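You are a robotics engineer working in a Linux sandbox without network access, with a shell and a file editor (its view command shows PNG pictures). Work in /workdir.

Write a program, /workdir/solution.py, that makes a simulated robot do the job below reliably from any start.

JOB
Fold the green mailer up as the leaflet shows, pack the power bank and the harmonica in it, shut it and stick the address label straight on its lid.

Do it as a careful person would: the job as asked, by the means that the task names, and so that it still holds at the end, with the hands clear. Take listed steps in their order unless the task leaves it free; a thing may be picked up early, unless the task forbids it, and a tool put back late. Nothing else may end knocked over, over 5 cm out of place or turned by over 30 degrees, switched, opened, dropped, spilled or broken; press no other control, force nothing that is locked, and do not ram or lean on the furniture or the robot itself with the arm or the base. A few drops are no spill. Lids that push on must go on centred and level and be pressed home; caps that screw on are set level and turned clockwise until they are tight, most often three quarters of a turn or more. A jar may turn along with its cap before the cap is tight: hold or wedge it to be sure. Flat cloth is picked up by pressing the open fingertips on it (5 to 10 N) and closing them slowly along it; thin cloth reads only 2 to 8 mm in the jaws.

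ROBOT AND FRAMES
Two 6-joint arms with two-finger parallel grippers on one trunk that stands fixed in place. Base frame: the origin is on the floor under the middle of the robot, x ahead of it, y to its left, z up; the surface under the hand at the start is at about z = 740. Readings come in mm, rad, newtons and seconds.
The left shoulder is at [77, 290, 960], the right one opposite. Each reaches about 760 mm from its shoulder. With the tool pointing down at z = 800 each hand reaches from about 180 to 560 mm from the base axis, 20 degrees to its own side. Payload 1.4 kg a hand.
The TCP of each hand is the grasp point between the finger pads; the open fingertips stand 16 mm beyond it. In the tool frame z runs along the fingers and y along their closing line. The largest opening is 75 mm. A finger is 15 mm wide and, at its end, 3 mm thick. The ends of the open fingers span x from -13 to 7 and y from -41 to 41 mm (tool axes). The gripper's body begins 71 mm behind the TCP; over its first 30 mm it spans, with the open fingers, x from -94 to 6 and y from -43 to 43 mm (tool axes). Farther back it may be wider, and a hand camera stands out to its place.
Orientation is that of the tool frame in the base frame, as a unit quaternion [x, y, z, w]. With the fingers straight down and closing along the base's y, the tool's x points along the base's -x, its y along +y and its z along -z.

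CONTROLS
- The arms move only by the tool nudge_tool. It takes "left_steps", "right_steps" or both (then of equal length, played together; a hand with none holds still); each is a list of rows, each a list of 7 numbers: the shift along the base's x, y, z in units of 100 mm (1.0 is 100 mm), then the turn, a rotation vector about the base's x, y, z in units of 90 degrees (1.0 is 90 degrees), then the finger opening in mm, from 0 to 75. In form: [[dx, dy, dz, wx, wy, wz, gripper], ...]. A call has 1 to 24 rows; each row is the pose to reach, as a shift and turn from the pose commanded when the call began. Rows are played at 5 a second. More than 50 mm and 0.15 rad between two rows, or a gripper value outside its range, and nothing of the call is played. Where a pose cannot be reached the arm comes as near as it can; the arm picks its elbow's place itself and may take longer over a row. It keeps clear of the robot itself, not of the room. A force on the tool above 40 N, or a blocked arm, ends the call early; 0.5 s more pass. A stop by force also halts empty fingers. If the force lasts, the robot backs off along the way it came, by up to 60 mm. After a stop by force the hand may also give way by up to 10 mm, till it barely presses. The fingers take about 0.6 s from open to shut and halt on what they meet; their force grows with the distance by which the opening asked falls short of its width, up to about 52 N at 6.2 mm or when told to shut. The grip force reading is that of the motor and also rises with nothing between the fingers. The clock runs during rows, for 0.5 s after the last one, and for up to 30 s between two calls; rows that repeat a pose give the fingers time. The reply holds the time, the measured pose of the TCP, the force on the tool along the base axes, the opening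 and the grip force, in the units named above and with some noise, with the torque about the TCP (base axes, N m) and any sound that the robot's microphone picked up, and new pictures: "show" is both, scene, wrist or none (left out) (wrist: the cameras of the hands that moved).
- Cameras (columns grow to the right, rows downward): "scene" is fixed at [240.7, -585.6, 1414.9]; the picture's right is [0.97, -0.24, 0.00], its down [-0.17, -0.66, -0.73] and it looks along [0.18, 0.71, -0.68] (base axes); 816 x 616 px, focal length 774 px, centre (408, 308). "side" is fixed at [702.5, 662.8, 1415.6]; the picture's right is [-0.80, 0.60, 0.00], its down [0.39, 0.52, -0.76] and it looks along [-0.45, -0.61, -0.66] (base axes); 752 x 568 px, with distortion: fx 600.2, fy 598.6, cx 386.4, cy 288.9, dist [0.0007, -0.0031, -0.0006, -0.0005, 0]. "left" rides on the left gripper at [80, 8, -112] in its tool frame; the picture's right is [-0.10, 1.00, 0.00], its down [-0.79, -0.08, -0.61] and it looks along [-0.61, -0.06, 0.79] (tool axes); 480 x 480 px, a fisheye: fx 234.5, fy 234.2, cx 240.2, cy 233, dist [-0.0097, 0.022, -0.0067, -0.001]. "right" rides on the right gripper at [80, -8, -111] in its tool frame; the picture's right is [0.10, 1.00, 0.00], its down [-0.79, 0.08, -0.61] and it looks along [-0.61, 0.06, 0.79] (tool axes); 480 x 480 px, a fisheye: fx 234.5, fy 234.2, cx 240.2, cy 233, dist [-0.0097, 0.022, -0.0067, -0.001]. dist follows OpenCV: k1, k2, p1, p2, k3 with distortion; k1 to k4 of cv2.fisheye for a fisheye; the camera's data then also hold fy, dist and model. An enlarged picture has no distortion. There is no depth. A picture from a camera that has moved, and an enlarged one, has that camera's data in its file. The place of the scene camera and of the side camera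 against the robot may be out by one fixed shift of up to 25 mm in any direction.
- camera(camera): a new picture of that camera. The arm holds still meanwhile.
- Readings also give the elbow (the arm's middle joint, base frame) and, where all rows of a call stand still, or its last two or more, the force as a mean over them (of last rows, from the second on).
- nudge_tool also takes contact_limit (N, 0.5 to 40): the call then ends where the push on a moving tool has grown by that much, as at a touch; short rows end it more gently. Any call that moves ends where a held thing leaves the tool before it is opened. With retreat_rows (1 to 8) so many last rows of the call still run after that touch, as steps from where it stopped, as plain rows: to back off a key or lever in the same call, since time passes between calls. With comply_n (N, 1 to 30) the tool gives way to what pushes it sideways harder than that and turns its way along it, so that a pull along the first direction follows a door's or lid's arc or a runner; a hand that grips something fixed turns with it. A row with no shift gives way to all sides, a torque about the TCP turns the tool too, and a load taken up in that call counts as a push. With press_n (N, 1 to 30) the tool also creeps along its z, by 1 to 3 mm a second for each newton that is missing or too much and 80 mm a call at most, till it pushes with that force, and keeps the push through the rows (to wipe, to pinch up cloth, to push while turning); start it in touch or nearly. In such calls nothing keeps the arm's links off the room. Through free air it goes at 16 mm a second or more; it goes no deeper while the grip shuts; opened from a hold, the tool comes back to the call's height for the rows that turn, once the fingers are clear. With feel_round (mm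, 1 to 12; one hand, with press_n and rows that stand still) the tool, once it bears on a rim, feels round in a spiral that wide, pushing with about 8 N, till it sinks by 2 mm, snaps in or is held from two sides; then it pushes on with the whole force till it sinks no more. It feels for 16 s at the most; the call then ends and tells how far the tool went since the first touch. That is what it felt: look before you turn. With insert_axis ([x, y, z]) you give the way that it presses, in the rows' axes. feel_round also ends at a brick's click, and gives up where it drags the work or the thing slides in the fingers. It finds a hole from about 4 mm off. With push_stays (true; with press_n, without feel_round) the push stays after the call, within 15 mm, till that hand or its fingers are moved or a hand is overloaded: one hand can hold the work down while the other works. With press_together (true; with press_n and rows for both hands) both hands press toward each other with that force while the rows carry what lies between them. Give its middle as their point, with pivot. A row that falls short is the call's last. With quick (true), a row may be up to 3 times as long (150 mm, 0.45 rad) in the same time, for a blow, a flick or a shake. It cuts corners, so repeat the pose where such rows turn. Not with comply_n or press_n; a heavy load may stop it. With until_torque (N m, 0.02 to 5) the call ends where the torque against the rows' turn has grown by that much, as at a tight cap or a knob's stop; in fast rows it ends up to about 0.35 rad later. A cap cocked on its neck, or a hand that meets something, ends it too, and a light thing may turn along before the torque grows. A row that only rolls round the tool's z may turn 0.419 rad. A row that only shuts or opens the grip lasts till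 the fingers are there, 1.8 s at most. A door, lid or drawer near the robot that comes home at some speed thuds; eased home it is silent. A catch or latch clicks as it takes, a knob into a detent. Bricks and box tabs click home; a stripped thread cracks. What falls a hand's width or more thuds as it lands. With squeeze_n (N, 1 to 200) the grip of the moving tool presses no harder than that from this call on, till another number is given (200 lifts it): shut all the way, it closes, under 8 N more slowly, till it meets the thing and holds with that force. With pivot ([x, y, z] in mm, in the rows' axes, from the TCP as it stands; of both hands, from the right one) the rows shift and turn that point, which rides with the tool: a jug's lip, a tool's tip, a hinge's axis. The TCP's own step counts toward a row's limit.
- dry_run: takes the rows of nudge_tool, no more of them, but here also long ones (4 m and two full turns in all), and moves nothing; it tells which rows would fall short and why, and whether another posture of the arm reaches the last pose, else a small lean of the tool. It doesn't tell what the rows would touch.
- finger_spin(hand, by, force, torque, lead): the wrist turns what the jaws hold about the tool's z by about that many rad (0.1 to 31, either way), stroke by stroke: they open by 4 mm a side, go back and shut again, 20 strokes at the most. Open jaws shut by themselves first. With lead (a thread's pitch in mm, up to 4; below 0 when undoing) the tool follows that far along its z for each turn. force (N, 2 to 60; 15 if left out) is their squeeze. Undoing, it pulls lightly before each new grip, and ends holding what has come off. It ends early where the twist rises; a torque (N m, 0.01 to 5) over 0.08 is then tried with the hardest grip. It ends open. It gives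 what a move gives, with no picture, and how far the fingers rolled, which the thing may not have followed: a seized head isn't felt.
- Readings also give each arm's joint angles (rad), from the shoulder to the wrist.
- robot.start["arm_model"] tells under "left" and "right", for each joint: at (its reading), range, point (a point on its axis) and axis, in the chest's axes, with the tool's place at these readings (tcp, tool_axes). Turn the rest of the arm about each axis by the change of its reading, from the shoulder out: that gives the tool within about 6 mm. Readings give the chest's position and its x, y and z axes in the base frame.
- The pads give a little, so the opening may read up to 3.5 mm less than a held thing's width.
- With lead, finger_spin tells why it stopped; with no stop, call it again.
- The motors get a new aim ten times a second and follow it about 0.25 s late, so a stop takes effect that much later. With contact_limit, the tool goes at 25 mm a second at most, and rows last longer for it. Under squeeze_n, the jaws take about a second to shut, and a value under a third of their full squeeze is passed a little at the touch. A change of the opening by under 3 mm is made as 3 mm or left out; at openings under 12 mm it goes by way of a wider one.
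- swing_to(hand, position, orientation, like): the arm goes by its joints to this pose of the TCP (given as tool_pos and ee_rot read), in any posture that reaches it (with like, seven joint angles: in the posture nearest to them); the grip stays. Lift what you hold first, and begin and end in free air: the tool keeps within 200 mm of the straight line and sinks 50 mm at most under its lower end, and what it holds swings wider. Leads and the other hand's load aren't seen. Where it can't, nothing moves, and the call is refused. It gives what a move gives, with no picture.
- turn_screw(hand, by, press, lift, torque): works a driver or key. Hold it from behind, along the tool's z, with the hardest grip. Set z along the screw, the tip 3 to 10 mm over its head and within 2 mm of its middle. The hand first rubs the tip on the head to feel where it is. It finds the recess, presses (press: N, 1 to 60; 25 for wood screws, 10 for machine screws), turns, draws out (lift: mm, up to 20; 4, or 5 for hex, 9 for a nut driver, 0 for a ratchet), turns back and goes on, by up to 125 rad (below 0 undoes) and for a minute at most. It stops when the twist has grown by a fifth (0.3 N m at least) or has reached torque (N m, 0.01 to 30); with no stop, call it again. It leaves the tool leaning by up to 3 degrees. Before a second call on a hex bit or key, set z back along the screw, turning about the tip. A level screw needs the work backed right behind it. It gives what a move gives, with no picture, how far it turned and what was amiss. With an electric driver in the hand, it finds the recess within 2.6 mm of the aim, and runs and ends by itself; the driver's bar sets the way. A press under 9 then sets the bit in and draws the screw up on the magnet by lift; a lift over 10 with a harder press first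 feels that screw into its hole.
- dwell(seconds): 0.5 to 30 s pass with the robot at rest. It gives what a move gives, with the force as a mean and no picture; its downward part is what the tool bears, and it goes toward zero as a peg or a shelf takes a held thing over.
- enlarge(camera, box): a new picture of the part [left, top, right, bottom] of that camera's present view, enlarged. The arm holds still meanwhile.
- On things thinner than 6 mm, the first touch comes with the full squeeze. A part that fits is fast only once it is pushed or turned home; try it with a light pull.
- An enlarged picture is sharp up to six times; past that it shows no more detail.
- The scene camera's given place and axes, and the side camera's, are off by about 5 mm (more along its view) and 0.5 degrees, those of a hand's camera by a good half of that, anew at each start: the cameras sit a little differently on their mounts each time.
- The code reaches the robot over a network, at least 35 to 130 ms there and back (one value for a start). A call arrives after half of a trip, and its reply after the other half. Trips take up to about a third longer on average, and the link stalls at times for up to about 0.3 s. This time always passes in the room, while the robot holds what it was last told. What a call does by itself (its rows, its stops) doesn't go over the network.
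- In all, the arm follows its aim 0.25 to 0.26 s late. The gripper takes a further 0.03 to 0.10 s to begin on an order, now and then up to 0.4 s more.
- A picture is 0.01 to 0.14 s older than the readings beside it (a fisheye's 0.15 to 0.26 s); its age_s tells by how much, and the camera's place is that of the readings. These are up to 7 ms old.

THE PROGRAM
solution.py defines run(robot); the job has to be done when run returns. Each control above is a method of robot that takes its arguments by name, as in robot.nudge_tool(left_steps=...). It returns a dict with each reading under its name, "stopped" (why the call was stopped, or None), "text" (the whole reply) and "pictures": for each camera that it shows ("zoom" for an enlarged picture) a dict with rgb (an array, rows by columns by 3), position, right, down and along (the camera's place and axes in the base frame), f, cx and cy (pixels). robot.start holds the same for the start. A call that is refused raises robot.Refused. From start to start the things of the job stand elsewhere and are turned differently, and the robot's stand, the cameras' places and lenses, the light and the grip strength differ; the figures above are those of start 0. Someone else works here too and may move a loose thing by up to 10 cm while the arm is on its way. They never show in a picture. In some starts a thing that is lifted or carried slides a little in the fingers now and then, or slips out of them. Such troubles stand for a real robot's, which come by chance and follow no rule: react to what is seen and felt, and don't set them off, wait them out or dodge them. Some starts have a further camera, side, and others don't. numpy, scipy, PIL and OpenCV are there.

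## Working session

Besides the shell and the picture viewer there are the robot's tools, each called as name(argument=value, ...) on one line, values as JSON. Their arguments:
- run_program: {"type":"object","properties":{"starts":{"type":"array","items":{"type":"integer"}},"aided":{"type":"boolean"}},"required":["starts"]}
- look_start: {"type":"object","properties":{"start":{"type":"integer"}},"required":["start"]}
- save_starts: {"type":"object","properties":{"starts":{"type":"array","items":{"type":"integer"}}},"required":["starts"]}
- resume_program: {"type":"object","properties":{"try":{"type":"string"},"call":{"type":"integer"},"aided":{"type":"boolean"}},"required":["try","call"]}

Start 0 reads:
t: 0.0
left_tool_pos: [305.2, 144.3, 1001.4]
left_ee_rot: [0.008, 1.0, 0.004, 0.013]
left_contact_force: [-0.4, 0.2, -0.1]
left_ft_torque: [-0.02, -0.05, 0.0]
left_opening: 75.0
left_grip_force: 0.1
left_joint angles: [0.506, 0.202, 0.0, 1.513, 1.408, 1.59, 0.49]
left_elbow: [124.0, 264.9, 1218.9]
right_tool_pos: [270.3, -55.0, 993.0]
right_ee_rot: [-0.008, 1.0, -0.004, 0.011]
right_contact_force: [0.2, -0.6, -0.2]
right_ft_torque: [-0.01, -0.03, -0.01]
right_opening: 75.0
right_grip_force: 0.1
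right_joint angles: [0.778, 0.309, 0.0, 1.412, 1.41, 1.592, 0.763]
right_elbow: [131.0, -230.0, 1212.0]
chest position: [-0.1, -0.1, 959.9]
chest axes: [[1.0, -0.0004, 0.0], [0.0004, 1.0, 0.0], [0.0, 0.0, 1.0]]
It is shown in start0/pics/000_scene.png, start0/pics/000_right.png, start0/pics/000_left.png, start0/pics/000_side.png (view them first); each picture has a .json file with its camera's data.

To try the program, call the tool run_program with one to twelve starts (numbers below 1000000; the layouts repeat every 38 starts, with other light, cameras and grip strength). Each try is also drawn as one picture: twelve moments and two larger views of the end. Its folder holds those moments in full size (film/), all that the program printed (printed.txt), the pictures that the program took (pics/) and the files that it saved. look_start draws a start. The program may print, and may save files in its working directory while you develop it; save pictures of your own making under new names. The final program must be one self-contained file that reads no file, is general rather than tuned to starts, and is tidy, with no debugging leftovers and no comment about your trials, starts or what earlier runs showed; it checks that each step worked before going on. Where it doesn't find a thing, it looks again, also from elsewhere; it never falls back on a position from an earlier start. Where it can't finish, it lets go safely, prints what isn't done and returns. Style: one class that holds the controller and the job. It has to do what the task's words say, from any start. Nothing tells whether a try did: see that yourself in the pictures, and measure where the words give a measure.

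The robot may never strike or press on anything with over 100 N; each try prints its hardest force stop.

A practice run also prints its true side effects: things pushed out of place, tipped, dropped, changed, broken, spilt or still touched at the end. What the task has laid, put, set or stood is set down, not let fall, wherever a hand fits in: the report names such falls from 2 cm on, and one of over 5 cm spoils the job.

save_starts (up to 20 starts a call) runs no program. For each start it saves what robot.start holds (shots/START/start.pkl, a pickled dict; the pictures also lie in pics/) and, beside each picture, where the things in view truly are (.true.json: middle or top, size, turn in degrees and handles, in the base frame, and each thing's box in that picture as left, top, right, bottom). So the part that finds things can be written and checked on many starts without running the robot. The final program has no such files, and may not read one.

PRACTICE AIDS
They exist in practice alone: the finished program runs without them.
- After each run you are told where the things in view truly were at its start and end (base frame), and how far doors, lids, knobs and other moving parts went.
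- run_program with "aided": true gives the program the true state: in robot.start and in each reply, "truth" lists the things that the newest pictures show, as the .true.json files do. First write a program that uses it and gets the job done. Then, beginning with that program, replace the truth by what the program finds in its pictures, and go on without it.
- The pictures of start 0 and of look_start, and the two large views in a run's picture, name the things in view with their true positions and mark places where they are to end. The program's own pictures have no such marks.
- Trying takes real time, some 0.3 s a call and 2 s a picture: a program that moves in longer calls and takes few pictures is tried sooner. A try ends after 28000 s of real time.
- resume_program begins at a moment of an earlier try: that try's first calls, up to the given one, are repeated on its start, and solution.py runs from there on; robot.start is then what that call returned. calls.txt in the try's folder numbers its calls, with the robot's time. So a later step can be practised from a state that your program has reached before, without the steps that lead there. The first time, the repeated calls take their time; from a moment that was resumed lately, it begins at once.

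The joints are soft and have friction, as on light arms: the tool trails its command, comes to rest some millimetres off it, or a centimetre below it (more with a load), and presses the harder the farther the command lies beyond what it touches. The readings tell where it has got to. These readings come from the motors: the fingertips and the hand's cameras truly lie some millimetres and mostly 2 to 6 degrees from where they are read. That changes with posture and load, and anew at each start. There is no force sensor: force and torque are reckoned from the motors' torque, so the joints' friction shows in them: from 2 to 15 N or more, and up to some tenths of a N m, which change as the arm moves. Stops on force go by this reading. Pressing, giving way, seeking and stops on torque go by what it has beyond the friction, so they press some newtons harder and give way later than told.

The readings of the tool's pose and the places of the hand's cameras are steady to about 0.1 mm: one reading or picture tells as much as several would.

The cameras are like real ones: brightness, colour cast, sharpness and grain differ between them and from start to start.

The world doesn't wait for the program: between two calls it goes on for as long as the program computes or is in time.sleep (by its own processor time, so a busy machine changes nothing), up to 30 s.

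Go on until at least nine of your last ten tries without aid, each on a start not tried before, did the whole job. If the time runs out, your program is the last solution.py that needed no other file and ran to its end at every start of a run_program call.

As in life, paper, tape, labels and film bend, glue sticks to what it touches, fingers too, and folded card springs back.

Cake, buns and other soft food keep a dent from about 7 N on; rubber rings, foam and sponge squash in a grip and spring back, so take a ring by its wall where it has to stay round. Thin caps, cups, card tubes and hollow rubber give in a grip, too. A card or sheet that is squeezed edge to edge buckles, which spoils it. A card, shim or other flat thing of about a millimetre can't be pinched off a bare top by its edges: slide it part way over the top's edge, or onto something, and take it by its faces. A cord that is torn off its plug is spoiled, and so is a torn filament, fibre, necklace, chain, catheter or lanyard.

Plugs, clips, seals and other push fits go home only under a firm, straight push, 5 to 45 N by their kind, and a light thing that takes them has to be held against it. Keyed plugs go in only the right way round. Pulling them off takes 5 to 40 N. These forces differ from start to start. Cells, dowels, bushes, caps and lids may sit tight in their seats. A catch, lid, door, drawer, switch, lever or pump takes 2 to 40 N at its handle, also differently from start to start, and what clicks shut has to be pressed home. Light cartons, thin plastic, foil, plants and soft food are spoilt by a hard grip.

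```bash
cd /workdir; ls -laR . | head -50; cat start0/pics/*.json; nproc; free -g; python3 -c "import cv2, scipy, numpy; print(cv2.__version__, scipy.__version__, numpy.__version__)"; pip list 2>/dev/null
```

```text
.:
total 16
drwxr-xr-x  4 agent agent 4096 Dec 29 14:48 .
drwxr-xr-x 22 root  root  4096 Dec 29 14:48 ..
drwxr-xr-x  2 agent agent 4096 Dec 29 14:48 pics
drwxr-xr-x  3 agent agent 4096 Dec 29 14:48 start0

./pics:
total 8
drwxr-xr-x 2 agent agent 4096 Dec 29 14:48 .
drwxr-xr-x 4 agent agent 4096 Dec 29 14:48 ..

./start0:
total 12
drwxr-xr-x 3 agent agent 4096 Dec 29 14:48 .
drwxr-xr-x 4 agent agent 4096 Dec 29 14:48 ..
drwxr-xr-x 2 agent agent 4096 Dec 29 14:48 pics

./start0/pics:
total 2068
drwxr-xr-x 2 agent agent   4096 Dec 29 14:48 .
drwxr-xr-x 3 agent agent   4096 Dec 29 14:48 ..
-rw-r--r-- 1 agent agent    271 Jan  1  1970 000_left.json
-rw-r--r-- 1 agent agent 322188 Jan  1  1970 000_left.png
-rw-r--r-- 1 agent agent    272 Jan  1  1970 000_right.json
-rw-r--r-- 1 agent agent 348500 Jan  1  1970 000_right.png
-rw-r--r-- 1 agent agent    195 Jan  1  1970 000_scene.json
-rw-r--r-- 1 agent agent 805925 Jan  1  1970 000_scene.png
-rw-r--r-- 1 agent agent    274 Jan  1  1970 000_side.json
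-rw-r--r-- 1 agent agent 606986 Jan  1  1970 000_side.png
{"position": [222.5, 152.9, 1110.4], "right": [0.1134, 0.9935, 0.0113], "down": [0.769, -0.095, 0.6321], "along": [0.6291, -0.0629, -0.7747], "f": 234.5, "cx": 240.2, "cy": 233.0, "fy": 234.2, "dist": [-0.0097, 0.022, -0.0067, -0.001], "model": "fisheye", "age_s": 0.234}{"position": [188.0, -63.2, 1104.1], "right": [-0.1117, 0.9937, -0.0105], "down": [0.771, 0.0934, 0.6299], "along": [0.6269, 0.0623, -0.7765], "f": 234.5, "cx": 240.2, "cy": 233.0, "fy": 234.2, "dist": [-0.0097, 0.022, -0.0067, -0.001], "model": "fisheye", "age_s": 0.186}{"position": [240.7, -585.6, 1414.9], "right": [0.97, -0.2432, 0.0], "down": [-0.1653, -0.6595, -0.7333], "along": [0.1783, 0.7113, -0.6799], "f": 773.9, "cx": 408.0, "cy": 308.0, "age_s": 0.034}{"position": [702.5, 662.8, 1415.6], "right": [-0.8008, 0.599, 0.0], "down": [0.3923, 0.5245, -0.7556], "along": [-0.4526, -0.6051, -0.655], "f": 600.2, "cx": 386.4, "cy": 288.9, "fy": 598.6, "dist": [0.0007, -0.0031, -0.0006, -0.0005, 0], "model": "radial", "age_s": 0.031}2
               total        used        free      shared  buff/cache   available
Mem:               3           0           3           0           0           3
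Swap:              0           0           0
4.12.0 1.16.1 2.3.5
```

View /workdir/start0/pics/000_scene.png

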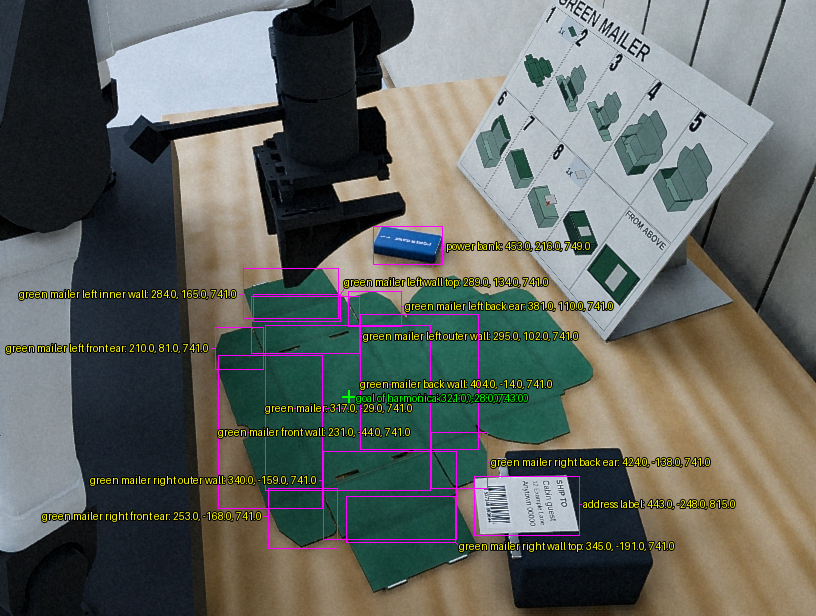

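View /workdir/start0/pics/000_side.png

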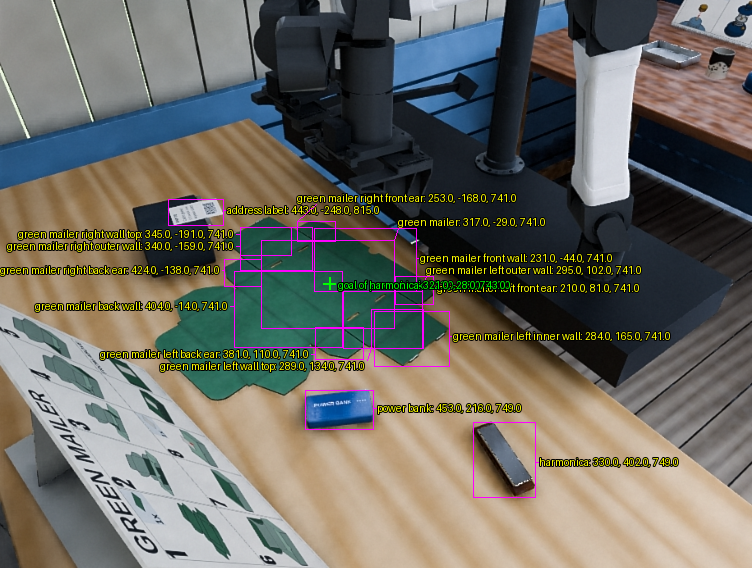

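View /workdir/start0/pics/000_left.png

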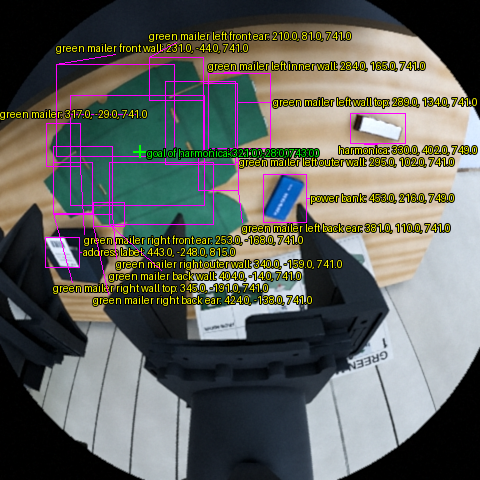

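View /workdir/start0/pics/000_right.png

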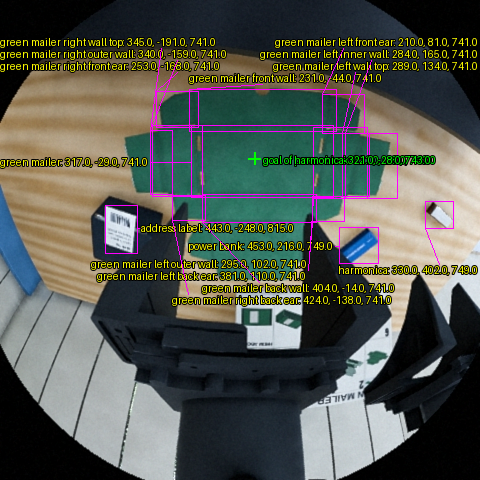

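save_starts(starts=[0,1,2,3,4,5,6,7,8,9,10,11,12,13,14,15,16,17,18,19])

```text
shots/0: start.pkl, pics/000_scene.true.json, pics/000_right.true.json, pics/000_left.true.json, pics/000_side.true.json
shots/1: start.pkl, pics/000_scene.true.json, pics/000_right.true.json, pics/000_left.true.json, pics/000_side.true.json
shots/2: start.pkl, pics/000_scene.true.json, pics/000_right.true.json, pics/000_left.true.json, pics/000_side.true.json
shots/3: start.pkl, pics/000_scene.true.json, pics/000_right.true.json, pics/000_left.true.json, pics/000_side.true.json
shots/4: start.pkl, pics/000_scene.true.json, pics/000_right.true.json, pics/000_left.true.json, pics/000_side.true.json
shots/5: start.pkl, pics/000_scene.true.json, pics/000_right.true.json, pics/000_left.true.json, pics/000_side.true.json
shots/6: start.pkl, pics/000_scene.true.json, pics/000_right.true.json, pics/000_left.true.json, pics/000_side.true.json
shots/7: start.pkl, pics/000_scene.true.json, pics/000_right.true.json, pics/000_left.true.json, pics/000_side.true.json
shots/8: start.pkl, pics/000_scene.true.json, pics/000_right.true.json, pics/000_left.true.json, pics/000_side.true.json
shots/9: start.pkl, pics/000_scene.true.json, pics/000_right.true.json, pics/000_left.true.json, pics/000_side.true.json
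shots/10: start.pkl, pics/000_scene.true.json, pics/000_right.true.json, pics/000_left.true.json, pics/000_side.true.json
shots/11: start.pkl, pics/000_scene.true.json, pics/000_right.true.json, pics/000_left.true.json, pics/000_side.true.json
shots/12: start.pkl, pics/000_scene.true.json, pics/000_right.true.json, pics/000_left.true.json, pics/000_side.true.json
shots/13: start.pkl, pics/000_scene.true.json, pics/000_right.true.json, pics/000_left.true.json, pics/000_side.true.json
shots/14: start.pkl, pics/000_scene.true.json, pics/000_right.true.json, pics/000_left.true.json, pics/000_side.true.json
shots/15: start.pkl, pics/000_scene.true.json, pics/000_right.true.json, pics/000_left.true.json, pics/000_side.true.json
shots/16: start.pkl, pics/000_scene.true.json, pics/000_right.true.json, pics/000_left.true.json, pics/000_side.true.json
shots/17: start.pkl, pics/000_scene.true.json, pics/000_right.true.json, pics/000_left.true.json, pics/000_side.true.json
shots/18: start.pkl, pics/000_scene.true.json, pics/000_right.true.json, pics/000_left.true.json, pics/000_side.true.json
shots/19: start.pkl, pics/000_scene.true.json, pics/000_right.true.json, pics/000_left.true.json, pics/000_side.true.json
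```

save_starts(starts=[20,21,22,23,24,25,26,27,28,29,30,31,32,33,34,35,36,37])

```text
shots/20: start.pkl, pics/000_scene.true.json, pics/000_right.true.json, pics/000_left.true.json, pics/000_side.true.json
shots/21: start.pkl, pics/000_scene.true.json, pics/000_right.true.json, pics/000_left.true.json, pics/000_side.true.json
shots/22: start.pkl, pics/000_scene.true.json, pics/000_right.true.json, pics/000_left.true.json, pics/000_side.true.json
shots/23: start.pkl, pics/000_scene.true.json, pics/000_right.true.json, pics/000_left.true.json, pics/000_side.true.json
shots/24: start.pkl, pics/000_scene.true.json, pics/000_right.true.json, pics/000_left.true.json, pics/000_side.true.json
shots/25: start.pkl, pics/000_scene.true.json, pics/000_right.true.json, pics/000_left.true.json, pics/000_side.true.json
shots/26: start.pkl, pics/000_scene.true.json, pics/000_right.true.json, pics/000_left.true.json, pics/000_side.true.json
shots/27: start.pkl, pics/000_scene.true.json, pics/000_right.true.json, pics/000_left.true.json, pics/000_side.true.json
shots/28: start.pkl, pics/000_scene.true.json, pics/000_right.true.json, pics/000_left.true.json, pics/000_side.true.json
shots/29: start.pkl, pics/000_scene.true.json, pics/000_right.true.json, pics/000_left.true.json, pics/000_side.true.json
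shots/30: start.pkl, pics/000_scene.true.json, pics/000_right.true.json, pics/000_left.true.json, pics/000_side.true.json
shots/31: start.pkl, pics/000_scene.true.json, pics/000_right.true.json, pics/000_left.true.json, pics/000_side.true.json
shots/32: start.pkl, pics/000_scene.true.json, pics/000_right.true.json, pics/000_left.true.json, pics/000_side.true.json
shots/33: start.pkl, pics/000_scene.true.json, pics/000_right.true.json, pics/000_left.true.json, pics/000_side.true.json
shots/34: start.pkl, pics/000_scene.true.json, pics/000_right.true.json, pics/000_left.true.json, pics/000_side.true.json
shots/35: start.pkl, pics/000_scene.true.json, pics/000_right.true.json, pics/000_left.true.json, pics/000_side.true.json
shots/36: start.pkl, pics/000_scene.true.json, pics/000_right.true.json, pics/000_left.true.json, pics/000_side.true.json
shots/37: start.pkl, pics/000_scene.true.json, pics/000_right.true.json, pics/000_left.true.json, pics/000_side.true.json
```

```bash
cd /workdir; ls -R shots/0; cat shots/0/pics/000_scene.true.json; echo; python3 -c "
import pickle
d=pickle.load(open('shots/0/start.pkl','rb'))
for k,v in d.items():
    if k=='pictures':
        for c,p in v.items():
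            print(c,{kk:(vv if kk!='rgb' else vv.shape) for kk,vv in p.items()})
    else: print(k,':',v)
"
```

```text
shots/0:
pics
start.pkl

shots/0/pics:
000_left.json
000_left.png
000_left.true.json
000_right.json
000_right.png
000_right.true.json
000_scene.json
000_scene.png
000_scene.true.json
000_side.json
000_side.png
000_side.true.json
{"time_s": 0.0, "things": [{"name": "green mailer", "centre": [317.0, -29.0, 741.0], "size": [206.0, 118.0, 3.0], "yaw": -80.0, "tilt": 0, "foot_top_z": [740.0, 743.0], "box": [265, 325, 430, 490]}, {"name": "power bank", "centre": [453.0, 216.0, 749.0], "size": [88.0, 46.0, 18.0], "yaw": 151.0, "tilt": 0, "foot_top_z": [740.0, 758.0], "box": [373, 226, 442, 264]}, {"name": "green mailer inside", "top": [321.0, -28.0, 743.0], "size": [162.0, 91.0], "yaw": -80.0}, {"name": "harmonica", "centre": [330.0, 402.0, 749.0], "size": [102.0, 28.0, 18.0], "yaw": 77.0, "tilt": 0, "foot_top_z": [740.0, 758.0]}, {"name": "address label", "centre": [443.0, -248.0, 815.0], "size": [56.0, 84.0, 0.0], "yaw": -102.0, "tilt": 0, "foot_top_z": [814.0, 816.0], "box": [474, 476, 579, 535]}, {"name": "green mailer front wall", "centre": [231.0, -44.0, 741.0], "moves": "turns", "axis": [-0.17, 0.99, 0.0], "pivot": [259.0, -39.0, 741.0], "now": 0.0, "shut_open": [90.0, 0.0], "box": [218, 355, 322, 508]}, {"name": "green mailer left wall top", "centre": [289.0, 134.0, 741.0], "moves": "turns", "axis": [0.99, 0.17, 0.0], "pivot": [290.0, 130.0, 741.0], "now": 0.0, "shut_open": [90.0, 0.0], "box": [253, 294, 340, 321]}, {"name": "green mailer left inner wall", "centre": [284.0, 165.0, 741.0], "handles": [[280.0, 186.0, 741.0]], "moves": "turns", "axis": [0.99, 0.17, 0.0], "pivot": [289.0, 137.0, 741.0], "now": 0.0, "shut_open": [90.0, 0.0], "box": [243, 268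, 338, 318]}, {"name": "green mailer left outer wall", "centre": [295.0, 102.0, 741.0], "moves": "turns", "axis": [0.99, 0.17, 0.0], "pivot": [300.0, 73.0, 741.0], "now": -0.0, "shut_open": [90.0, 0.0], "box": [251, 296, 359, 353]}, {"name": "green mailer left back ear", "centre": [381.0, 110.0, 741.0], "handles": [[374.0, 130.0, 741.0]], "moves": "turns", "axis": [0.99, 0.17, 0.0], "pivot": [388.0, 85.0, 741.0], "now": 0.0, "shut_open": [90.0, 0.0], "box": [348, 291, 401, 326]}, {"name": "green mailer right front ear", "centre": [253.0, -168.0, 741.0], "handles": [[260.0, -188.0, 741.0]], "moves": "turns", "axis": [-0.99, -0.17, 0.0], "pivot": [247.0, -142.0, 741.0], "now": -0.0, "shut_open": [90.0, 0.0], "box": [268, 488, 337, 548]}, {"name": "green mailer right outer wall", "centre": [340.0, -159.0, 741.0], "moves": "turns", "axis": [-0.99, -0.17, 0.0], "pivot": [335.0, -131.0, 741.0], "now": -0.0, "shut_open": [90.0, 0.0], "box": [323, 451, 456, 539]}, {"name": "green mailer left front ear", "centre": [210.0, 81.0, 741.0], "handles": [[211.0, 102.0, 741.0]], "moves": "turns", "axis": [0.99, 0.17, 0.0], "pivot": [213.0, 55.0, 741.0], "now": -0.0, "shut_open": [90.0, 0.0], "box": [215, 327, 263, 369]}, {"name": "green mailer back wall", "centre": [404.0, -14.0, 741.0], "moves": "turns", "axis": [0.17, -0.99, 0.0], "pivot": [375.0, -19.0, 741.0], "now": -0.0, "shut_open": [90.0, 0.0], "box": [360, 314, 478, 449]}, {"name": "green mailer right wall top", "centre": [345.0, -191.0, 741.0], "moves": "turns", "axis": [-0.99, -0.17, 0.0], "pivot": [344.0, -188.0, 741.0], "now": 0.0, "shut_open": [90.0, 0.0], "box": [346, 496, 455, 542]}, {"name": "green mailer right back ear", "centre": [424.0, -138.0, 741.0], "handles": [[424.0, -160.0, 741.0]], "moves": "turns", "axis": [-0.99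, -0.17, 0.0], "pivot": [421.0, -112.0, 741.0], "now": 0.0, "shut_open": [90.0, 0.0], "box": [431, 432, 487, 488]}]}
stopped : None
text : t: 0.0
left_tool_pos: [305.2, 144.3, 1001.4]
left_ee_rot: [0.008, 1.0, 0.004, 0.013]
left_contact_force: [-0.4, 0.2, -0.1]
left_ft_torque: [-0.02, -0.05, 0.0]
left_opening: 75.0
left_grip_force: 0.1
left_joint angles: [0.506, 0.202, 0.0, 1.513, 1.408, 1.59, 0.49]
left_elbow: [124.0, 264.9, 1218.9]
right_tool_pos: [270.3, -55.0, 993.0]
right_ee_rot: [-0.008, 1.0, -0.004, 0.011]
right_contact_force: [0.2, -0.6, -0.2]
right_ft_torque: [-0.01, -0.03, -0.01]
right_opening: 75.0
right_grip_force: 0.1
right_joint angles: [0.778, 0.309, 0.0, 1.412, 1.41, 1.592, 0.763]
right_elbow: [131.0, -230.0, 1212.0]
chest position: [-0.1, -0.1, 959.9]
chest axes: [[1.0, -0.0004, 0.0], [0.0004, 1.0, 0.0], [0.0, 0.0, 1.0]]
t : 0.0
left_tool_pos : [305.2, 144.3, 1001.4]
left_ee_rot : [0.008, 1.0, 0.004, 0.013]
left_contact_force : [-0.4, 0.2, -0.1]
left_ft_torque : [-0.02, -0.05, 0.0]
left_opening : 75.0
left_grip_force : 0.1
left_joint angles : [0.506, 0.202, 0.0, 1.513, 1.408, 1.59, 0.49]
left_elbow : [124.0, 264.9, 1218.9]
right_tool_pos : [270.3, -55.0, 993.0]
right_ee_rot : [-0.008, 1.0, -0.004, 0.011]
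right_contact_force : [0.2, -0.6, -0.2]
right_ft_torque : [-0.01, -0.03, -0.01]
right_opening : 75.0
right_grip_force : 0.1
right_joint angles : [0.778, 0.309, 0.0, 1.412, 1.41, 1.592, 0.763]
right_elbow : [131.0, -230.0, 1212.0]
chest position : [-0.1, -0.1, 959.9]
chest axes : [[1.0, -0.0004, 0.0], [0.0004, 1.0, 0.0], [0.0, 0.0, 1.0]]
scene {'position': array([ 240.7, -585.6, 1414.9]), 'right': array([ 0.97  , -0.2432,  0.    ]), 'down': array([-0.1653, -0.6595, -0.7333]), 'along': array([ 0.1783,  0.7113, -0.6799]), 'f': 773.9, 'cx': 408.0, 'cy': 308.0, 'age_s': 0.034, 'rgb': (616, 816, 3)}
right {'position': array([ 188. ,  -63.2, 1104.1]), 'right': array([-0.1117,  0.9937, -0.0105]), 'down': array([0.771 , 0.0934, 0.6299]), 'along': array([ 0.6269,  0.0623, -0.7765]), 'f': 234.5, 'cx': 240.2, 'cy': 233.0, 'fy': 234.2, 'dist': array([-0.0097,  0.022 , -0.0067, -0.001 ]), 'model': 'fisheye', 'age_s': 0.186, 'rgb': (480, 480, 3)}
left {'position': array([ 222.5,  152.9, 1110.4]), 'right': array([0.1134, 0.9935, 0.0113]), 'down': array([ 0.769 , -0.095 ,  0.6321]), 'along': array([ 0.6291, -0.0629, -0.7747]), 'f': 234.5, 'cx': 240.2, 'cy': 233.0, 'fy': 234.2, 'dist': array([-0.0097,  0.022 , -0.0067, -0.001 ]), 'model': 'fisheye', 'age_s': 0.234, 'rgb': (480, 480, 3)}
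side {'position': array([ 702.5,  662.8, 1415.6]), 'right': array([-0.8008,  0.599 ,  0.    ]), 'down': array([ 0.3923,  0.5245, -0.7556]), 'along': array([-0.4526, -0.6051, -0.655 ]), 'f': 600.2, 'cx': 386.4, 'cy': 288.9, 'fy': 598.6, 'dist': array([ 0.0007, -0.0031, -0.0006, -0.0005,  0.    ]), 'model': 'radial', 'age_s': 0.031, 'rgb': (568, 752, 3)}
arm_model : {'left': {'at': [0.50562, 0.20246, 0.0, 1.51303, 1.40778, 1.59087, 0.49079], 'range': [[-2.58309, 3.01942], [-1.53589, 2.05949], [0.0, 0.0], [0.03491, 3.05433], [-1.53589, 1.53589], [0.03491, 3.10669], [-2.05949, 2.05949]], 'point': [[60.0, 300.0, -40.9], [77.5, 290.3, 0.0], [77.5, 290.3, 0.0], [123.9, 264.6, 258.6], [343.6, 143.0, 282.7], [379.4, 123.2, 209.4], [345.7, 142.6, 173.4]], 'axis': [[0.0, 0.0, -1.0], [0.4843, 0.8749, 0.0], [0.0, 0.0, 0.0], [0.4843, 0.8749, 0.0], [0.4843, 0.8749, 0.0], [0.8747, -0.4842, 0.0185], [-0.0259, -0.0086, 0.9996]], 'slides': [False, False, False, False, False, False, False], 'tcp': [305.1, 144.4, 41.3], 'tool_axes': [[-0.9996, 0.0148, -0.0257], [0.0145, 0.9999, 0.009], [0.0259, 0.0086, -0.9996]]}, 'right': {'at': [0.77894, 0.3084, 0.0, 1.41249, 1.40988, 1.59244, 0.76253], 'range': [[-2.58309, 3.01942], [-1.53589, 2.05949], [0.0, 0.0], [0.03491, 3.05433], [-1.53589, 1.53589], [0.03491, 3.10669], [-2.05949, 2.05949]], 'point': [[60.0, -300.0, -40.9], [74.2, -285.9, 0.0], [74.2, -285.9, 0.0], [131.3, -229.6, 251.5], [310.0, -53.2, 274.2], [338.7, -24.9, 200.7], [311.4, -52.9, 164.9]], 'axis': [[0.0, 0.0, 1.0], [-0.7025, 0.7117, 0.0], [0.0, 0.0, 0.0], [-0.7025, 0.7117, 0.0], [-0.7025, 0.7117, 0.0], [-0.7117, -0.7024, -0.0108], [0.0229, -0.0078, -0.9997]], 'slides': [False, False, False, False, False, False, False], 'tcp': [270.5, -54.6, 33.0], 'tool_axes': [[-0.9996, -0.0163, -0.0228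], [-0.0161, 0.9998, -0.0082], [0.0229, -0.0078, -0.9997]]}}
```

```bash
cd /workdir; mkdir -p dev view; cat > dev/summ.py <<'E'
import json,glob,pickle
for s in range(38):
    T={}
    cams=[]
    for f in glob.glob(f'shots/{s}/pics/*.true.json'):
        for t in json.load(open(f))['things']:
            T[t['name']]=t
    d=pickle.load(open(f'shots/{s}/start.pkl','rb'))
    print(s,list(d['pictures']), [round(v) for v in d['pictures']['scene']['position']], d['chest position'], d['left_tool_pos'], d['right_tool_pos'])
    for n,t in T.items():
        if 'moves' not in t: print('     ',n,t.get('centre',t.get('top')),t.get('size'),t.get('yaw'),t.get('tilt'))
E
python3 dev/summ.py
```

```text
0 ['scene', 'right', 'left', 'side'] [241, -586, 1415] [-0.1, -0.1, 959.9] [305.2, 144.3, 1001.4] [270.3, -55.0, 993.0]
      green mailer [317.0, -29.0, 741.0] [206.0, 118.0, 3.0] -80.0 0
      power bank [453.0, 216.0, 749.0] [88.0, 46.0, 18.0] 151.0 0
      green mailer inside [321.0, -28.0, 743.0] [162.0, 91.0] -80.0 None
      harmonica [330.0, 402.0, 749.0] [102.0, 28.0, 18.0] 77.0 0
      address label [443.0, -248.0, 815.0] [56.0, 84.0, 0.0] -102.0 0
1 ['scene', 'right', 'left', 'side'] [692, -650, 1543] [-0.1, 0.1, 960.0] [328.9, 77.0, 953.9] [283.8, -174.1, 1012.2]
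      green mailer [374.0, -183.0, 741.0] [206.0, 118.0, 3.0] -19.0 0
      power bank [509.0, 200.0, 749.0] [88.0, 46.0, 18.0] -66.0 0
      green mailer inside [375.0, -179.0, 743.0] [162.0, 91.0] -19.0 None
      harmonica [418.0, 299.0, 749.0] [102.0, 28.0, 18.0] -7.0 0
      address label [491.0, -417.0, 815.0] [56.0, 84.0, 0.0] -82.0 0
2 ['scene', 'right', 'left', 'side'] [154, 533, 1708] [-0.1, -0.2, 960.0] [250.5, 476.4, 1004.0] [319.5, -84.1, 954.7]
      green mailer [309.0, 52.0, 741.0] [206.0, 118.0, 3.0] -125.0 0
      power bank [516.0, 180.0, 749.0] [88.0, 46.0, 18.0] 64.0 0
      green mailer inside [312.0, 50.0, 743.0] [162.0, 91.0] -125.0 None
      harmonica [320.0, 253.0, 749.0] [102.0, 28.0, 18.0] 163.0 0
      address label [345.0, -424.0, 815.0] [56.0, 84.0, 0.0] -111.0 0
3 ['scene', 'right', 'left', 'side'] [262, -618, 1510] [0.0, -0.0, 959.8] [298.5, 148.1, 1022.5] [317.6, -88.6, 954.4]
      green mailer [421.0, 21.0, 741.0] [206.0, 118.0, 3.0] 124.0 0
      power bank [459.0, 352.0, 749.0] [88.0, 46.0, 18.0] 20.0 0
      green mailer inside [418.0, 18.0, 743.0] [162.0, 91.0] 124.0 None
      harmonica [339.0, 275.0, 749.0] [102.0, 28.0, 18.0] 139.0 0
      address label [539.0, -350.0, 815.0] [56.0, 84.0, 0.0] -64.0 0
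4 ['scene', 'right', 'left', 'side'] [139, -542, 1590] [0.1, -0.1, 960.1] [315.2, 111.3, 984.1] [335.2, -210.3, 954.0]
      green mailer [478.0, -136.0, 741.0] [206.0, 118.0, 3.0] 128.0 0
      power bank [363.0, 276.0, 749.0] [88.0, 46.0, 18.0] -97.0 0
      green mailer inside [475.0, -138.0, 743.0] [162.0, 91.0] 128.0 None
      harmonica [554.0, 236.0, 749.0] [102.0, 28.0, 18.0] -10.0 0
      address label [610.0, -425.0, 815.0] [56.0, 84.0, 0.0] -59.0 0
5 ['scene', 'right', 'left', 'side'] [49, 912, 1656] [-0.1, -0.0, 960.0] [328.2, 75.2, 954.2] [349.4, -185.6, 953.5]
      green mailer [372.0, -148.0, 741.0] [206.0, 118.0, 3.0] -95.0 0
      power bank [551.0, 241.0, 749.0] [88.0, 46.0, 18.0] 45.0 0
      green mailer inside [376.0, -148.0, 743.0] [162.0, 91.0] -95.0 None
      harmonica [429.0, 348.0, 749.0] [102.0, 28.0, 18.0] 102.0 0
      address label [440.0, -437.0, 815.0] [56.0, 84.0, 0.0] -59.0 0
6 ['scene', 'right', 'left', 'side'] [53, 730, 1351] [-0.1, 0.1, 959.8] [292.9, 166.5, 978.9] [271.0, -51.3, 1005.5]
      green mailer [305.0, -2.0, 741.0] [206.0, 118.0, 3.0] -74.0 0
      power bank [417.0, 313.0, 749.0] [88.0, 46.0, 18.0] -159.0 0
      green mailer inside [309.0, -1.0, 743.0] [162.0, 91.0] -74.0 None
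      harmonica [224.0, 297.0, 749.0] [102.0, 28.0, 18.0] -160.0 0
      address label [389.0, -367.0, 815.0] [56.0, 84.0, 0.0] -118.0 0
7 ['scene', 'right', 'left', 'side'] [41, 669, 1365] [-0.2, 0.1, 959.9] [354.9, 180.6, 954.6] [347.8, -183.4, 953.4]
      green mailer [406.0, -75.0, 741.0] [206.0, 118.0, 3.0] -60.0 0
      power bank [430.0, 203.0, 749.0] [88.0, 46.0, 18.0] -146.0 0
      green mailer inside [410.0, -73.0, 743.0] [162.0, 91.0] -60.0 None
      harmonica [361.0, 353.0, 749.0] [102.0, 28.0, 18.0] 174.0 0
      address label [461.0, -427.0, 815.0] [56.0, 84.0, 0.0] -117.0 0
8 ['scene', 'right', 'left', 'side'] [221, -628, 1465] [0.0, 0.0, 960.1] [348.0, 190.6, 953.4] [269.4, -62.9, 987.9]
      green mailer [328.0, -42.0, 741.0] [206.0, 118.0, 3.0] -52.0 0
      power bank [510.0, 333.0, 749.0] [88.0, 46.0, 18.0] -79.0 0
      green mailer inside [331.0, -40.0, 743.0] [162.0, 91.0] -52.0 None
      harmonica [301.0, 286.0, 749.0] [102.0, 28.0, 18.0] -139.0 0
      address label [567.0, -286.0, 815.0] [56.0, 84.0, 0.0] -95.0 0
9 ['scene', 'right', 'left', 'side'] [336, 668, 1494] [0.1, 0.0, 960.1] [275.3, 16.0, 955.7] [305.3, -249.4, 999.2]
      green mailer [386.0, -197.0, 741.0] [206.0, 118.0, 3.0] -123.0 0
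      power bank [598.0, 241.0, 749.0] [88.0, 46.0, 18.0] 38.0 0
      green mailer inside [389.0, -199.0, 743.0] [162.0, 91.0] -123.0 None
      harmonica [328.0, 82.0, 749.0] [102.0, 28.0, 18.0] -168.0 0
      address label [475.0, -526.0, 815.0] [56.0, 84.0, 0.0] -71.0 0
10 ['scene', 'right', 'left', 'side'] [-14, 733, 1425] [-0.1, -0.1, 959.9] [292.2, 160.0, 1012.1] [324.0, -79.3, 955.0]
      green mailer [313.0, 17.0, 741.0] [206.0, 118.0, 3.0] -108.0 0
      power bank [501.0, 257.0, 749.0] [88.0, 46.0, 18.0] 74.0 0
      green mailer inside [317.0, 16.0, 743.0] [162.0, 91.0] -108.0 None
      harmonica [327.0, 340.0, 749.0] [102.0, 28.0, 18.0] -142.0 0
      address label [415.0, -309.0, 815.0] [56.0, 84.0, 0.0] -53.0 0
11 ['scene', 'right', 'left', 'side'] [203, 747, 1531] [0.0, -0.0, 959.9] [300.2, 258.6, 993.1] [268.7, -12.2, 977.9]
      green mailer [289.0, 79.0, 741.0] [206.0, 118.0, 3.0] -92.0 0
      power bank [545.0, 347.0, 749.0] [88.0, 46.0, 18.0] 168.0 0
      green mailer inside [293.0, 79.0, 743.0] [162.0, 91.0] -92.0 None
      harmonica [271.0, 397.0, 749.0] [102.0, 28.0, 18.0] 82.0 0
      address label [417.0, -278.0, 815.0] [56.0, 84.0, 0.0] -69.0 0
12 ['scene', 'right', 'left', 'side'] [720, -582, 1509] [-0.1, 0.1, 960.0] [326.7, 524.7, 955.6] [306.4, -131.8, 954.1]
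      green mailer [398.0, -62.0, 741.0] [206.0, 118.0, 3.0] -106.0 0
      power bank [519.0, 297.0, 749.0] [88.0, 46.0, 18.0] 15.0 0
      green mailer inside [402.0, -63.0, 743.0] [162.0, 91.0] -106.0 None
      harmonica [402.0, 256.0, 749.0] [102.0, 28.0, 18.0] 0.0 0
      address label [498.0, -347.0, 815.0] [56.0, 84.0, 0.0] -93.0 0
13 ['scene', 'right', 'left', 'side'] [217, -680, 1539] [-0.0, -0.1, 960.0] [321.9, 93.8, 955.1] [313.4, -112.5, 954.2]
      green mailer [254.0, -54.0, 741.0] [206.0, 118.0, 3.0] -103.0 0
      power bank [398.0, 293.0, 749.0] [88.0, 46.0, 18.0] -87.0 0
      green mailer inside [257.0, -55.0, 743.0] [162.0, 91.0] -103.0 None
      harmonica [229.0, 221.0, 749.0] [102.0, 28.0, 18.0] -140.0 0
      address label [366.0, -397.0, 815.0] [56.0, 84.0, 0.0] -73.0 0
14 ['scene', 'right', 'left', 'side'] [647, -414, 1701] [-0.2, -0.2, 960.0] [320.0, 235.3, 953.2] [270.2, -51.0, 976.9]
      green mailer [436.0, 17.0, 741.0] [206.0, 118.0, 3.0] 4.0 0
      power bank [453.0, 368.0, 749.0] [88.0, 46.0, 18.0] 160.0 0
      green mailer inside [435.0, 21.0, 743.0] [162.0, 91.0] 4.0 None
      harmonica [259.0, 386.0, 749.0] [102.0, 28.0, 18.0] -149.0 0
      address label [553.0, -331.0, 815.0] [56.0, 84.0, 0.0] -99.0 0
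15 ['scene', 'right', 'left', 'side'] [422, 738, 1624] [-0.0, 0.0, 959.9] [296.6, 559.0, 953.4] [315.8, -109.8, 954.9]
      green mailer [395.0, 23.0, 741.0] [206.0, 118.0, 3.0] -85.0 0
      power bank [608.0, 258.0, 749.0] [88.0, 46.0, 18.0] 67.0 0
      green mailer inside [399.0, 24.0, 743.0] [162.0, 91.0] -85.0 None
      harmonica [450.0, 346.0, 749.0] [102.0, 28.0, 18.0] 11.0 0
      address label [439.0, -323.0, 815.0] [56.0, 84.0, 0.0] -72.0 0
      label feeder [478.0, -311.0, 777.0] [120.0, 118.0, 75.0] -72.0 0
16 ['scene', 'right', 'left', 'side'] [-329, 1298, 1754] [-0.0, 0.1, 960.1] [341.9, 198.0, 954.0] [262.0, -80.0, 1008.3]
      green mailer [316.0, 17.0, 741.0] [206.0, 118.0, 3.0] -111.0 0
      power bank [451.0, 346.0, 749.0] [88.0, 46.0, 18.0] -127.0 0
      green mailer inside [320.0, 16.0, 743.0] [162.0, 91.0] -111.0 None
      harmonica [301.0, 292.0, 749.0] [102.0, 28.0, 18.0] 7.0 0
      address label [550.0, -247.0, 815.0] [56.0, 84.0, 0.0] -59.0 0
17 ['scene', 'right', 'left', 'side'] [265, -598, 1426] [-0.1, -0.1, 960.0] [337.7, 207.4, 953.7] [268.6, -50.0, 1000.1]
      green mailer [410.0, 15.0, 741.0] [206.0, 118.0, 3.0] -107.0 0
      power bank [380.0, 327.0, 749.0] [88.0, 46.0, 18.0] -2.0 0
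      green mailer inside [414.0, 14.0, 743.0] [162.0, 91.0] -107.0 None
      harmonica [496.0, 319.0, 749.0] [102.0, 28.0, 18.0] -50.0 0
      address label [563.0, -273.0, 815.0] [56.0, 84.0, 0.0] -89.0 0
18 ['scene', 'right', 'left', 'side'] [1137, 281, 1562] [-0.1, -0.1, 960.0] [273.5, -13.9, 956.3] [297.5, -376.6, 953.2]
      green mailer [287.0, -328.0, 741.0] [206.0, 118.0, 3.0] 53.0 0
      power bank [445.0, 79.0, 749.0] [88.0, 46.0, 18.0] -107.0 0
      green mailer inside [284.0, -325.0, 743.0] [162.0, 91.0] 53.0 None
      harmonica [309.0, 44.0, 749.0] [102.0, 28.0, 18.0] -133.0 0
19 ['scene', 'right', 'left', 'side'] [381, 662, 1545] [-0.0, -0.1, 960.2] [285.9, 173.5, 1001.7] [260.4, -72.9, 1005.3]
      green mailer [410.0, 7.0, 741.0] [206.0, 118.0, 3.0] -126.0 0
      power bank [397.0, 281.0, 749.0] [88.0, 46.0, 18.0] 18.0 0
      green mailer inside [413.0, 5.0, 743.0] [162.0, 91.0] -126.0 None
      harmonica [605.0, 251.0, 749.0] [102.0, 28.0, 18.0] -163.0 0
      address label [656.0, -240.0, 815.0] [56.0, 84.0, 0.0] -111.0 0
20 ['scene', 'right', 'left', 'side'] [164, 777, 1530] [0.1, -0.0, 960.1] [352.7, 183.7, 954.3] [313.9, -114.8, 978.0]
      green mailer [432.0, 22.0, 741.0] [206.0, 118.0, 3.0] -67.0 0
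      power bank [460.0, 340.0, 749.0] [88.0, 46.0, 18.0] -17.0 0
      green mailer inside [436.0, 23.0, 743.0] [162.0, 91.0] -67.0 None
      harmonica [291.0, 290.0, 749.0] [102.0, 28.0, 18.0] 119.0 0
      address label [391.0, -357.0, 815.0] [56.0, 84.0, 0.0] -71.0 0
21 ['scene', 'right', 'left', 'side'] [90, 406, 1655] [0.0, -0.0, 960.0] [280.3, 440.1, 996.3] [289.8, -166.5, 1007.4]
      green mailer [437.0, -100.0, 741.0] [206.0, 118.0, 3.0] -67.0 0
      power bank [540.0, 217.0, 749.0] [88.0, 46.0, 18.0] 142.0 0
      green mailer inside [441.0, -99.0, 743.0] [162.0, 91.0] -67.0 None
      harmonica [415.0, 219.0, 749.0] [102.0, 28.0, 18.0] 67.0 0
      address label [627.0, -462.0, 815.0] [56.0, 84.0, 0.0] -102.0 0
22 ['scene', 'right', 'left', 'side'] [874, -604, 1493] [-0.1, -0.1, 960.0] [251.8, 476.5, 1018.6] [274.4, -448.1, 1007.2]
      green mailer [433.0, -18.0, 741.0] [206.0, 118.0, 3.0] -85.0 0
      power bank [643.0, 251.0, 749.0] [88.0, 46.0, 18.0] -94.0 0
      green mailer inside [437.0, -18.0, 743.0] [162.0, 91.0] -85.0 None
      harmonica [398.0, 368.0, 749.0] [102.0, 28.0, 18.0] 136.0 0
      address label [523.0, -353.0, 815.0] [56.0, 84.0, 0.0] -76.0 0
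      label feeder [562.0, -344.0, 777.0] [120.0, 118.0, 75.0] -76.0 0
23 ['scene', 'right', 'left', 'side'] [767, 681, 1403] [-0.1, -0.0, 959.9] [266.2, 80.4, 1008.8] [306.0, -128.8, 987.6]
      green mailer [476.0, -82.0, 741.0] [206.0, 118.0, 3.0] -3.0 0
      power bank [409.0, 312.0, 749.0] [88.0, 46.0, 18.0] -5.0 0
      green mailer inside [476.0, -78.0, 743.0] [162.0, 91.0] -3.0 None
      harmonica [462.0, 234.0, 749.0] [102.0, 28.0, 18.0] 19.0 0
      address label [406.0, -373.0, 815.0] [56.0, 84.0, 0.0] -94.0 0
      label feeder [447.0, -375.0, 777.0] [120.0, 118.0, 75.0] -94.0 0
24 ['scene', 'right', 'left', 'side'] [12, 586, 1614] [0.0, -0.1, 959.8] [252.2, 304.9, 952.0] [272.2, 5.5, 955.2]
      green mailer [278.0, 89.0, 741.0] [206.0, 118.0, 3.0] -83.0 0
      power bank [395.0, 451.0, 749.0] [88.0, 46.0, 18.0] -150.0 0
      green mailer inside [282.0, 89.0, 743.0] [162.0, 91.0] -83.0 None
      harmonica [267.0, 461.0, 749.0] [102.0, 28.0, 18.0] -173.0 0
      address label [511.0, -294.0, 815.0] [56.0, 84.0, 0.0] -115.0 0
25 ['scene', 'right', 'left', 'side'] [135, 464, 1619] [0.0, -0.0, 959.8] [288.8, 415.1, 992.7] [287.5, -171.0, 988.9]
      green mailer [450.0, -162.0, 741.0] [206.0, 118.0, 3.0] -63.0 0
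      power bank [611.0, 157.0, 749.0] [88.0, 46.0, 18.0] -101.0 0
      green mailer inside [453.0, -160.0, 743.0] [162.0, 91.0] -63.0 None
      harmonica [475.0, 153.0, 749.0] [102.0, 28.0, 18.0] 178.0 0
      address label [631.0, -493.0, 815.0] [56.0, 84.0, 0.0] -63.0 0
26 ['scene', 'right', 'left', 'side'] [69, -430, 1701] [-0.0, -0.1, 960.1] [335.8, 201.6, 958.8] [279.3, -428.8, 994.6]
      green mailer [397.0, 31.0, 741.0] [206.0, 118.0, 3.0] -85.0 0
      power bank [577.0, 229.0, 749.0] [88.0, 46.0, 18.0] -164.0 0
      green mailer inside [401.0, 31.0, 743.0] [162.0, 91.0] -85.0 None
      harmonica [337.0, 299.0, 749.0] [102.0, 28.0, 18.0] 42.0 0
      address label [488.0, -223.0, 815.0] [56.0, 84.0, 0.0] -106.0 0
27 ['scene', 'right', 'left', 'side'] [-52, 1292, 1952] [-0.0, -0.2, 960.0] [298.5, 261.2, 953.1] [272.8, -24.1, 953.9]
      green mailer [439.0, 155.0, 741.0] [206.0, 118.0, 3.0] -99.0 0
      power bank [366.0, 435.0, 749.0] [88.0, 46.0, 18.0] 151.0 0
      green mailer inside [443.0, 155.0, 743.0] [162.0, 91.0] -99.0 None
      harmonica [598.0, 333.0, 749.0] [102.0, 28.0, 18.0] 128.0 0
      address label [623.0, -291.0, 815.0] [56.0, 84.0, 0.0] -71.0 0
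28 ['scene', 'right', 'left', 'side'] [425, 722, 1557] [-0.2, 0.1, 960.0] [256.0, 472.6, 1012.7] [318.6, -93.0, 955.0]
      green mailer [442.0, -14.0, 741.0] [206.0, 118.0, 3.0] -89.0 0
      power bank [601.0, 233.0, 749.0] [88.0, 46.0, 18.0] -97.0 0
      green mailer inside [446.0, -14.0, 743.0] [162.0, 91.0] -89.0 None
      harmonica [452.0, 264.0, 749.0] [102.0, 28.0, 18.0] -114.0 0
      address label [607.0, -338.0, 815.0] [56.0, 84.0, 0.0] -122.0 0
29 ['scene', 'right', 'left', 'side'] [-152, 898, 1610] [-0.1, 0.1, 959.9] [373.7, 241.4, 953.8] [309.7, -121.2, 954.3]
      green mailer [404.0, -6.0, 741.0] [206.0, 118.0, 3.0] -78.0 0
      power bank [446.0, 327.0, 749.0] [88.0, 46.0, 18.0] -57.0 0
      green mailer inside [408.0, -6.0, 743.0] [162.0, 91.0] -78.0 None
      harmonica [325.0, 286.0, 749.0] [102.0, 28.0, 18.0] -133.0 0
      address label [359.0, -351.0, 815.0] [56.0, 84.0, 0.0] -85.0 0
30 ['scene', 'right', 'left', 'side'] [94, 357, 1691] [-0.0, -0.0, 960.0] [291.7, 407.1, 952.9] [312.7, -241.2, 953.3]
      green mailer [457.0, -163.0, 741.0] [206.0, 118.0, 3.0] -139.0 0
      power bank [616.0, 155.0, 749.0] [88.0, 46.0, 18.0] 137.0 0
      green mailer inside [460.0, -166.0, 743.0] [162.0, 91.0] -139.0 None
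      harmonica [435.0, 134.0, 749.0] [102.0, 28.0, 18.0] 149.0 0
      address label [470.0, -540.0, 815.0] [56.0, 84.0, 0.0] -63.0 0
31 ['scene', 'right', 'left', 'side'] [64, -741, 1594] [-0.1, 0.1, 960.0] [273.2, 31.7, 956.1] [297.6, -261.9, 982.9]
      green mailer [265.0, -140.0, 741.0] [206.0, 118.0, 3.0] -74.0 0
      power bank [283.0, 203.0, 749.0] [88.0, 46.0, 18.0] -51.0 0
      green mailer inside [268.0, -139.0, 743.0] [162.0, 91.0] -74.0 None
      harmonica [385.0, 143.0, 749.0] [102.0, 28.0, 18.0] -121.0 0
      address label [286.0, -507.0, 815.0] [56.0, 84.0, 0.0] -55.0 0
32 ['scene', 'right', 'left', 'side'] [246, -452, 1673] [-0.3, 0.1, 960.0] [374.4, 271.0, 954.0] [316.4, -98.0, 955.0]
      green mailer [565.0, 0.0, 741.0] [206.0, 118.0, 3.0] 84.0 0
      power bank [497.0, 369.0, 749.0] [88.0, 46.0, 18.0] -79.0 0
      green mailer inside [561.0, 1.0, 743.0] [162.0, 91.0] 84.0 None
      harmonica [306.0, 356.0, 749.0] [102.0, 28.0, 18.0] -141.0 0
      address label [541.0, -286.0, 815.0] [56.0, 84.0, 0.0] -98.0 0
33 ['scene', 'right', 'left', 'side'] [428, -761, 1956] [-0.1, 0.0, 960.0] [322.4, 94.8, 954.7] [305.8, -133.8, 983.9]
      green mailer [351.0, -100.0, 741.0] [206.0, 118.0, 3.0] 44.0 0
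      power bank [304.0, 258.0, 749.0] [88.0, 46.0, 18.0] 159.0 0
      green mailer inside [349.0, -97.0, 743.0] [162.0, 91.0] 44.0 None
      harmonica [543.0, 142.0, 749.0] [102.0, 28.0, 18.0] 65.0 0
      address label [524.0, -374.0, 815.0] [56.0, 84.0, 0.0] -64.0 0
34 ['scene', 'right', 'left', 'side'] [10, -347, 1717] [0.1, 0.0, 960.1] [316.8, 94.4, 954.9] [256.1, -468.5, 1007.9]
      green mailer [541.0, -68.0, 741.0] [206.0, 118.0, 3.0] 50.0 0
      power bank [645.0, 212.0, 749.0] [88.0, 46.0, 18.0] -121.0 0
      green mailer inside [538.0, -65.0, 743.0] [162.0, 91.0] 50.0 None
      harmonica [435.0, 262.0, 749.0] [102.0, 28.0, 18.0] 82.0 0
      address label [477.0, -400.0, 815.0] [56.0, 84.0, 0.0] -110.0 0
      label feeder [516.0, -414.0, 777.0] [120.0, 118.0, 75.0] -110.0 0
35 ['scene', 'right', 'left', 'side'] [275, 508, 1711] [0.0, -0.1, 960.1] [312.5, 112.0, 954.7] [344.9, -190.3, 954.0]
      green mailer [412.0, -83.0, 741.0] [206.0, 118.0, 3.0] -125.0 0
      power bank [342.0, 285.0, 749.0] [88.0, 46.0, 18.0] 167.0 0
      green mailer inside [415.0, -85.0, 743.0] [162.0, 91.0] -125.0 None
      harmonica [500.0, 279.0, 749.0] [102.0, 28.0, 18.0] 84.0 0
      address label [494.0, -435.0, 815.0] [56.0, 84.0, 0.0] -77.0 0
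36 ['scene', 'right', 'left', 'side'] [225, -624, 1614] [0.2, 0.1, 960.1] [331.1, 518.6, 955.4] [321.8, -526.2, 955.2]
      green mailer [451.0, -82.0, 741.0] [206.0, 118.0, 3.0] -69.0 0
      power bank [585.0, 243.0, 749.0] [88.0, 46.0, 18.0] -139.0 0
      green mailer inside [455.0, -81.0, 743.0] [162.0, 91.0] -69.0 None
      harmonica [491.0, 238.0, 749.0] [102.0, 28.0, 18.0] 94.0 0
      address label [612.0, -290.0, 815.0] [56.0, 84.0, 0.0] -61.0 0
37 ['scene', 'right', 'left', 'side'] [311, 610, 1562] [0.1, -0.0, 960.1] [353.9, 178.0, 954.3] [266.7, -56.3, 986.5]
      green mailer [288.0, 16.0, 741.0] [206.0, 118.0, 3.0] -55.0 0
      power bank [372.0, 354.0, 749.0] [88.0, 46.0, 18.0] 135.0 0
      green mailer inside [291.0, 19.0, 743.0] [162.0, 91.0] -55.0 None
      harmonica [275.0, 236.0, 749.0] [102.0, 28.0, 18.0] 169.0 0
      address label [517.0, -400.0, 815.0] [56.0, 84.0, 0.0] -107.0 0
```

```bash
cd /workdir; cat > dev/mont.py <<'E'
import sys,cv2,numpy as np
def mont(files,cols,w,out):
    ims=[]
    for f in files:
        im=cv2.imread(f) if isinstance(f,str) else f
        h=int(round(im.shape[0]*w/im.shape[1]))
        im=cv2.resize(im,(w,h),interpolation=cv2.INTER_AREA if w<im.shape[1] else cv2.INTER_CUBIC)
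        if isinstance(f,str): cv2.putText(im,'/'.join(f.split('/')[-3::2]),(3,14),0,0.45,(0,255,255),1)
        ims.append(im)
    H=max(i.shape[0] for i in ims)
    rows=(len(ims)+cols-1)//cols
    M=np.zeros((rows*H,cols*w,3),np.uint8)
    for k,i in enumerate(ims):
        M[(k//cols)*H:(k//cols)*H+i.shape[0],(k%cols)*w:(k%cols+1)*w]=i
    cv2.imwrite(out,M)
if __name__=='__main__':
    mont(sys.argv[4:],int(sys.argv[2]),int(sys.argv[3]),sys.argv[1])
E
python3 dev/mont.py view/a.png 4 480 $(for i in $(seq 0 11); do echo shots/$i/pics/000_scene.png; done)
```

```text
(no output)
```

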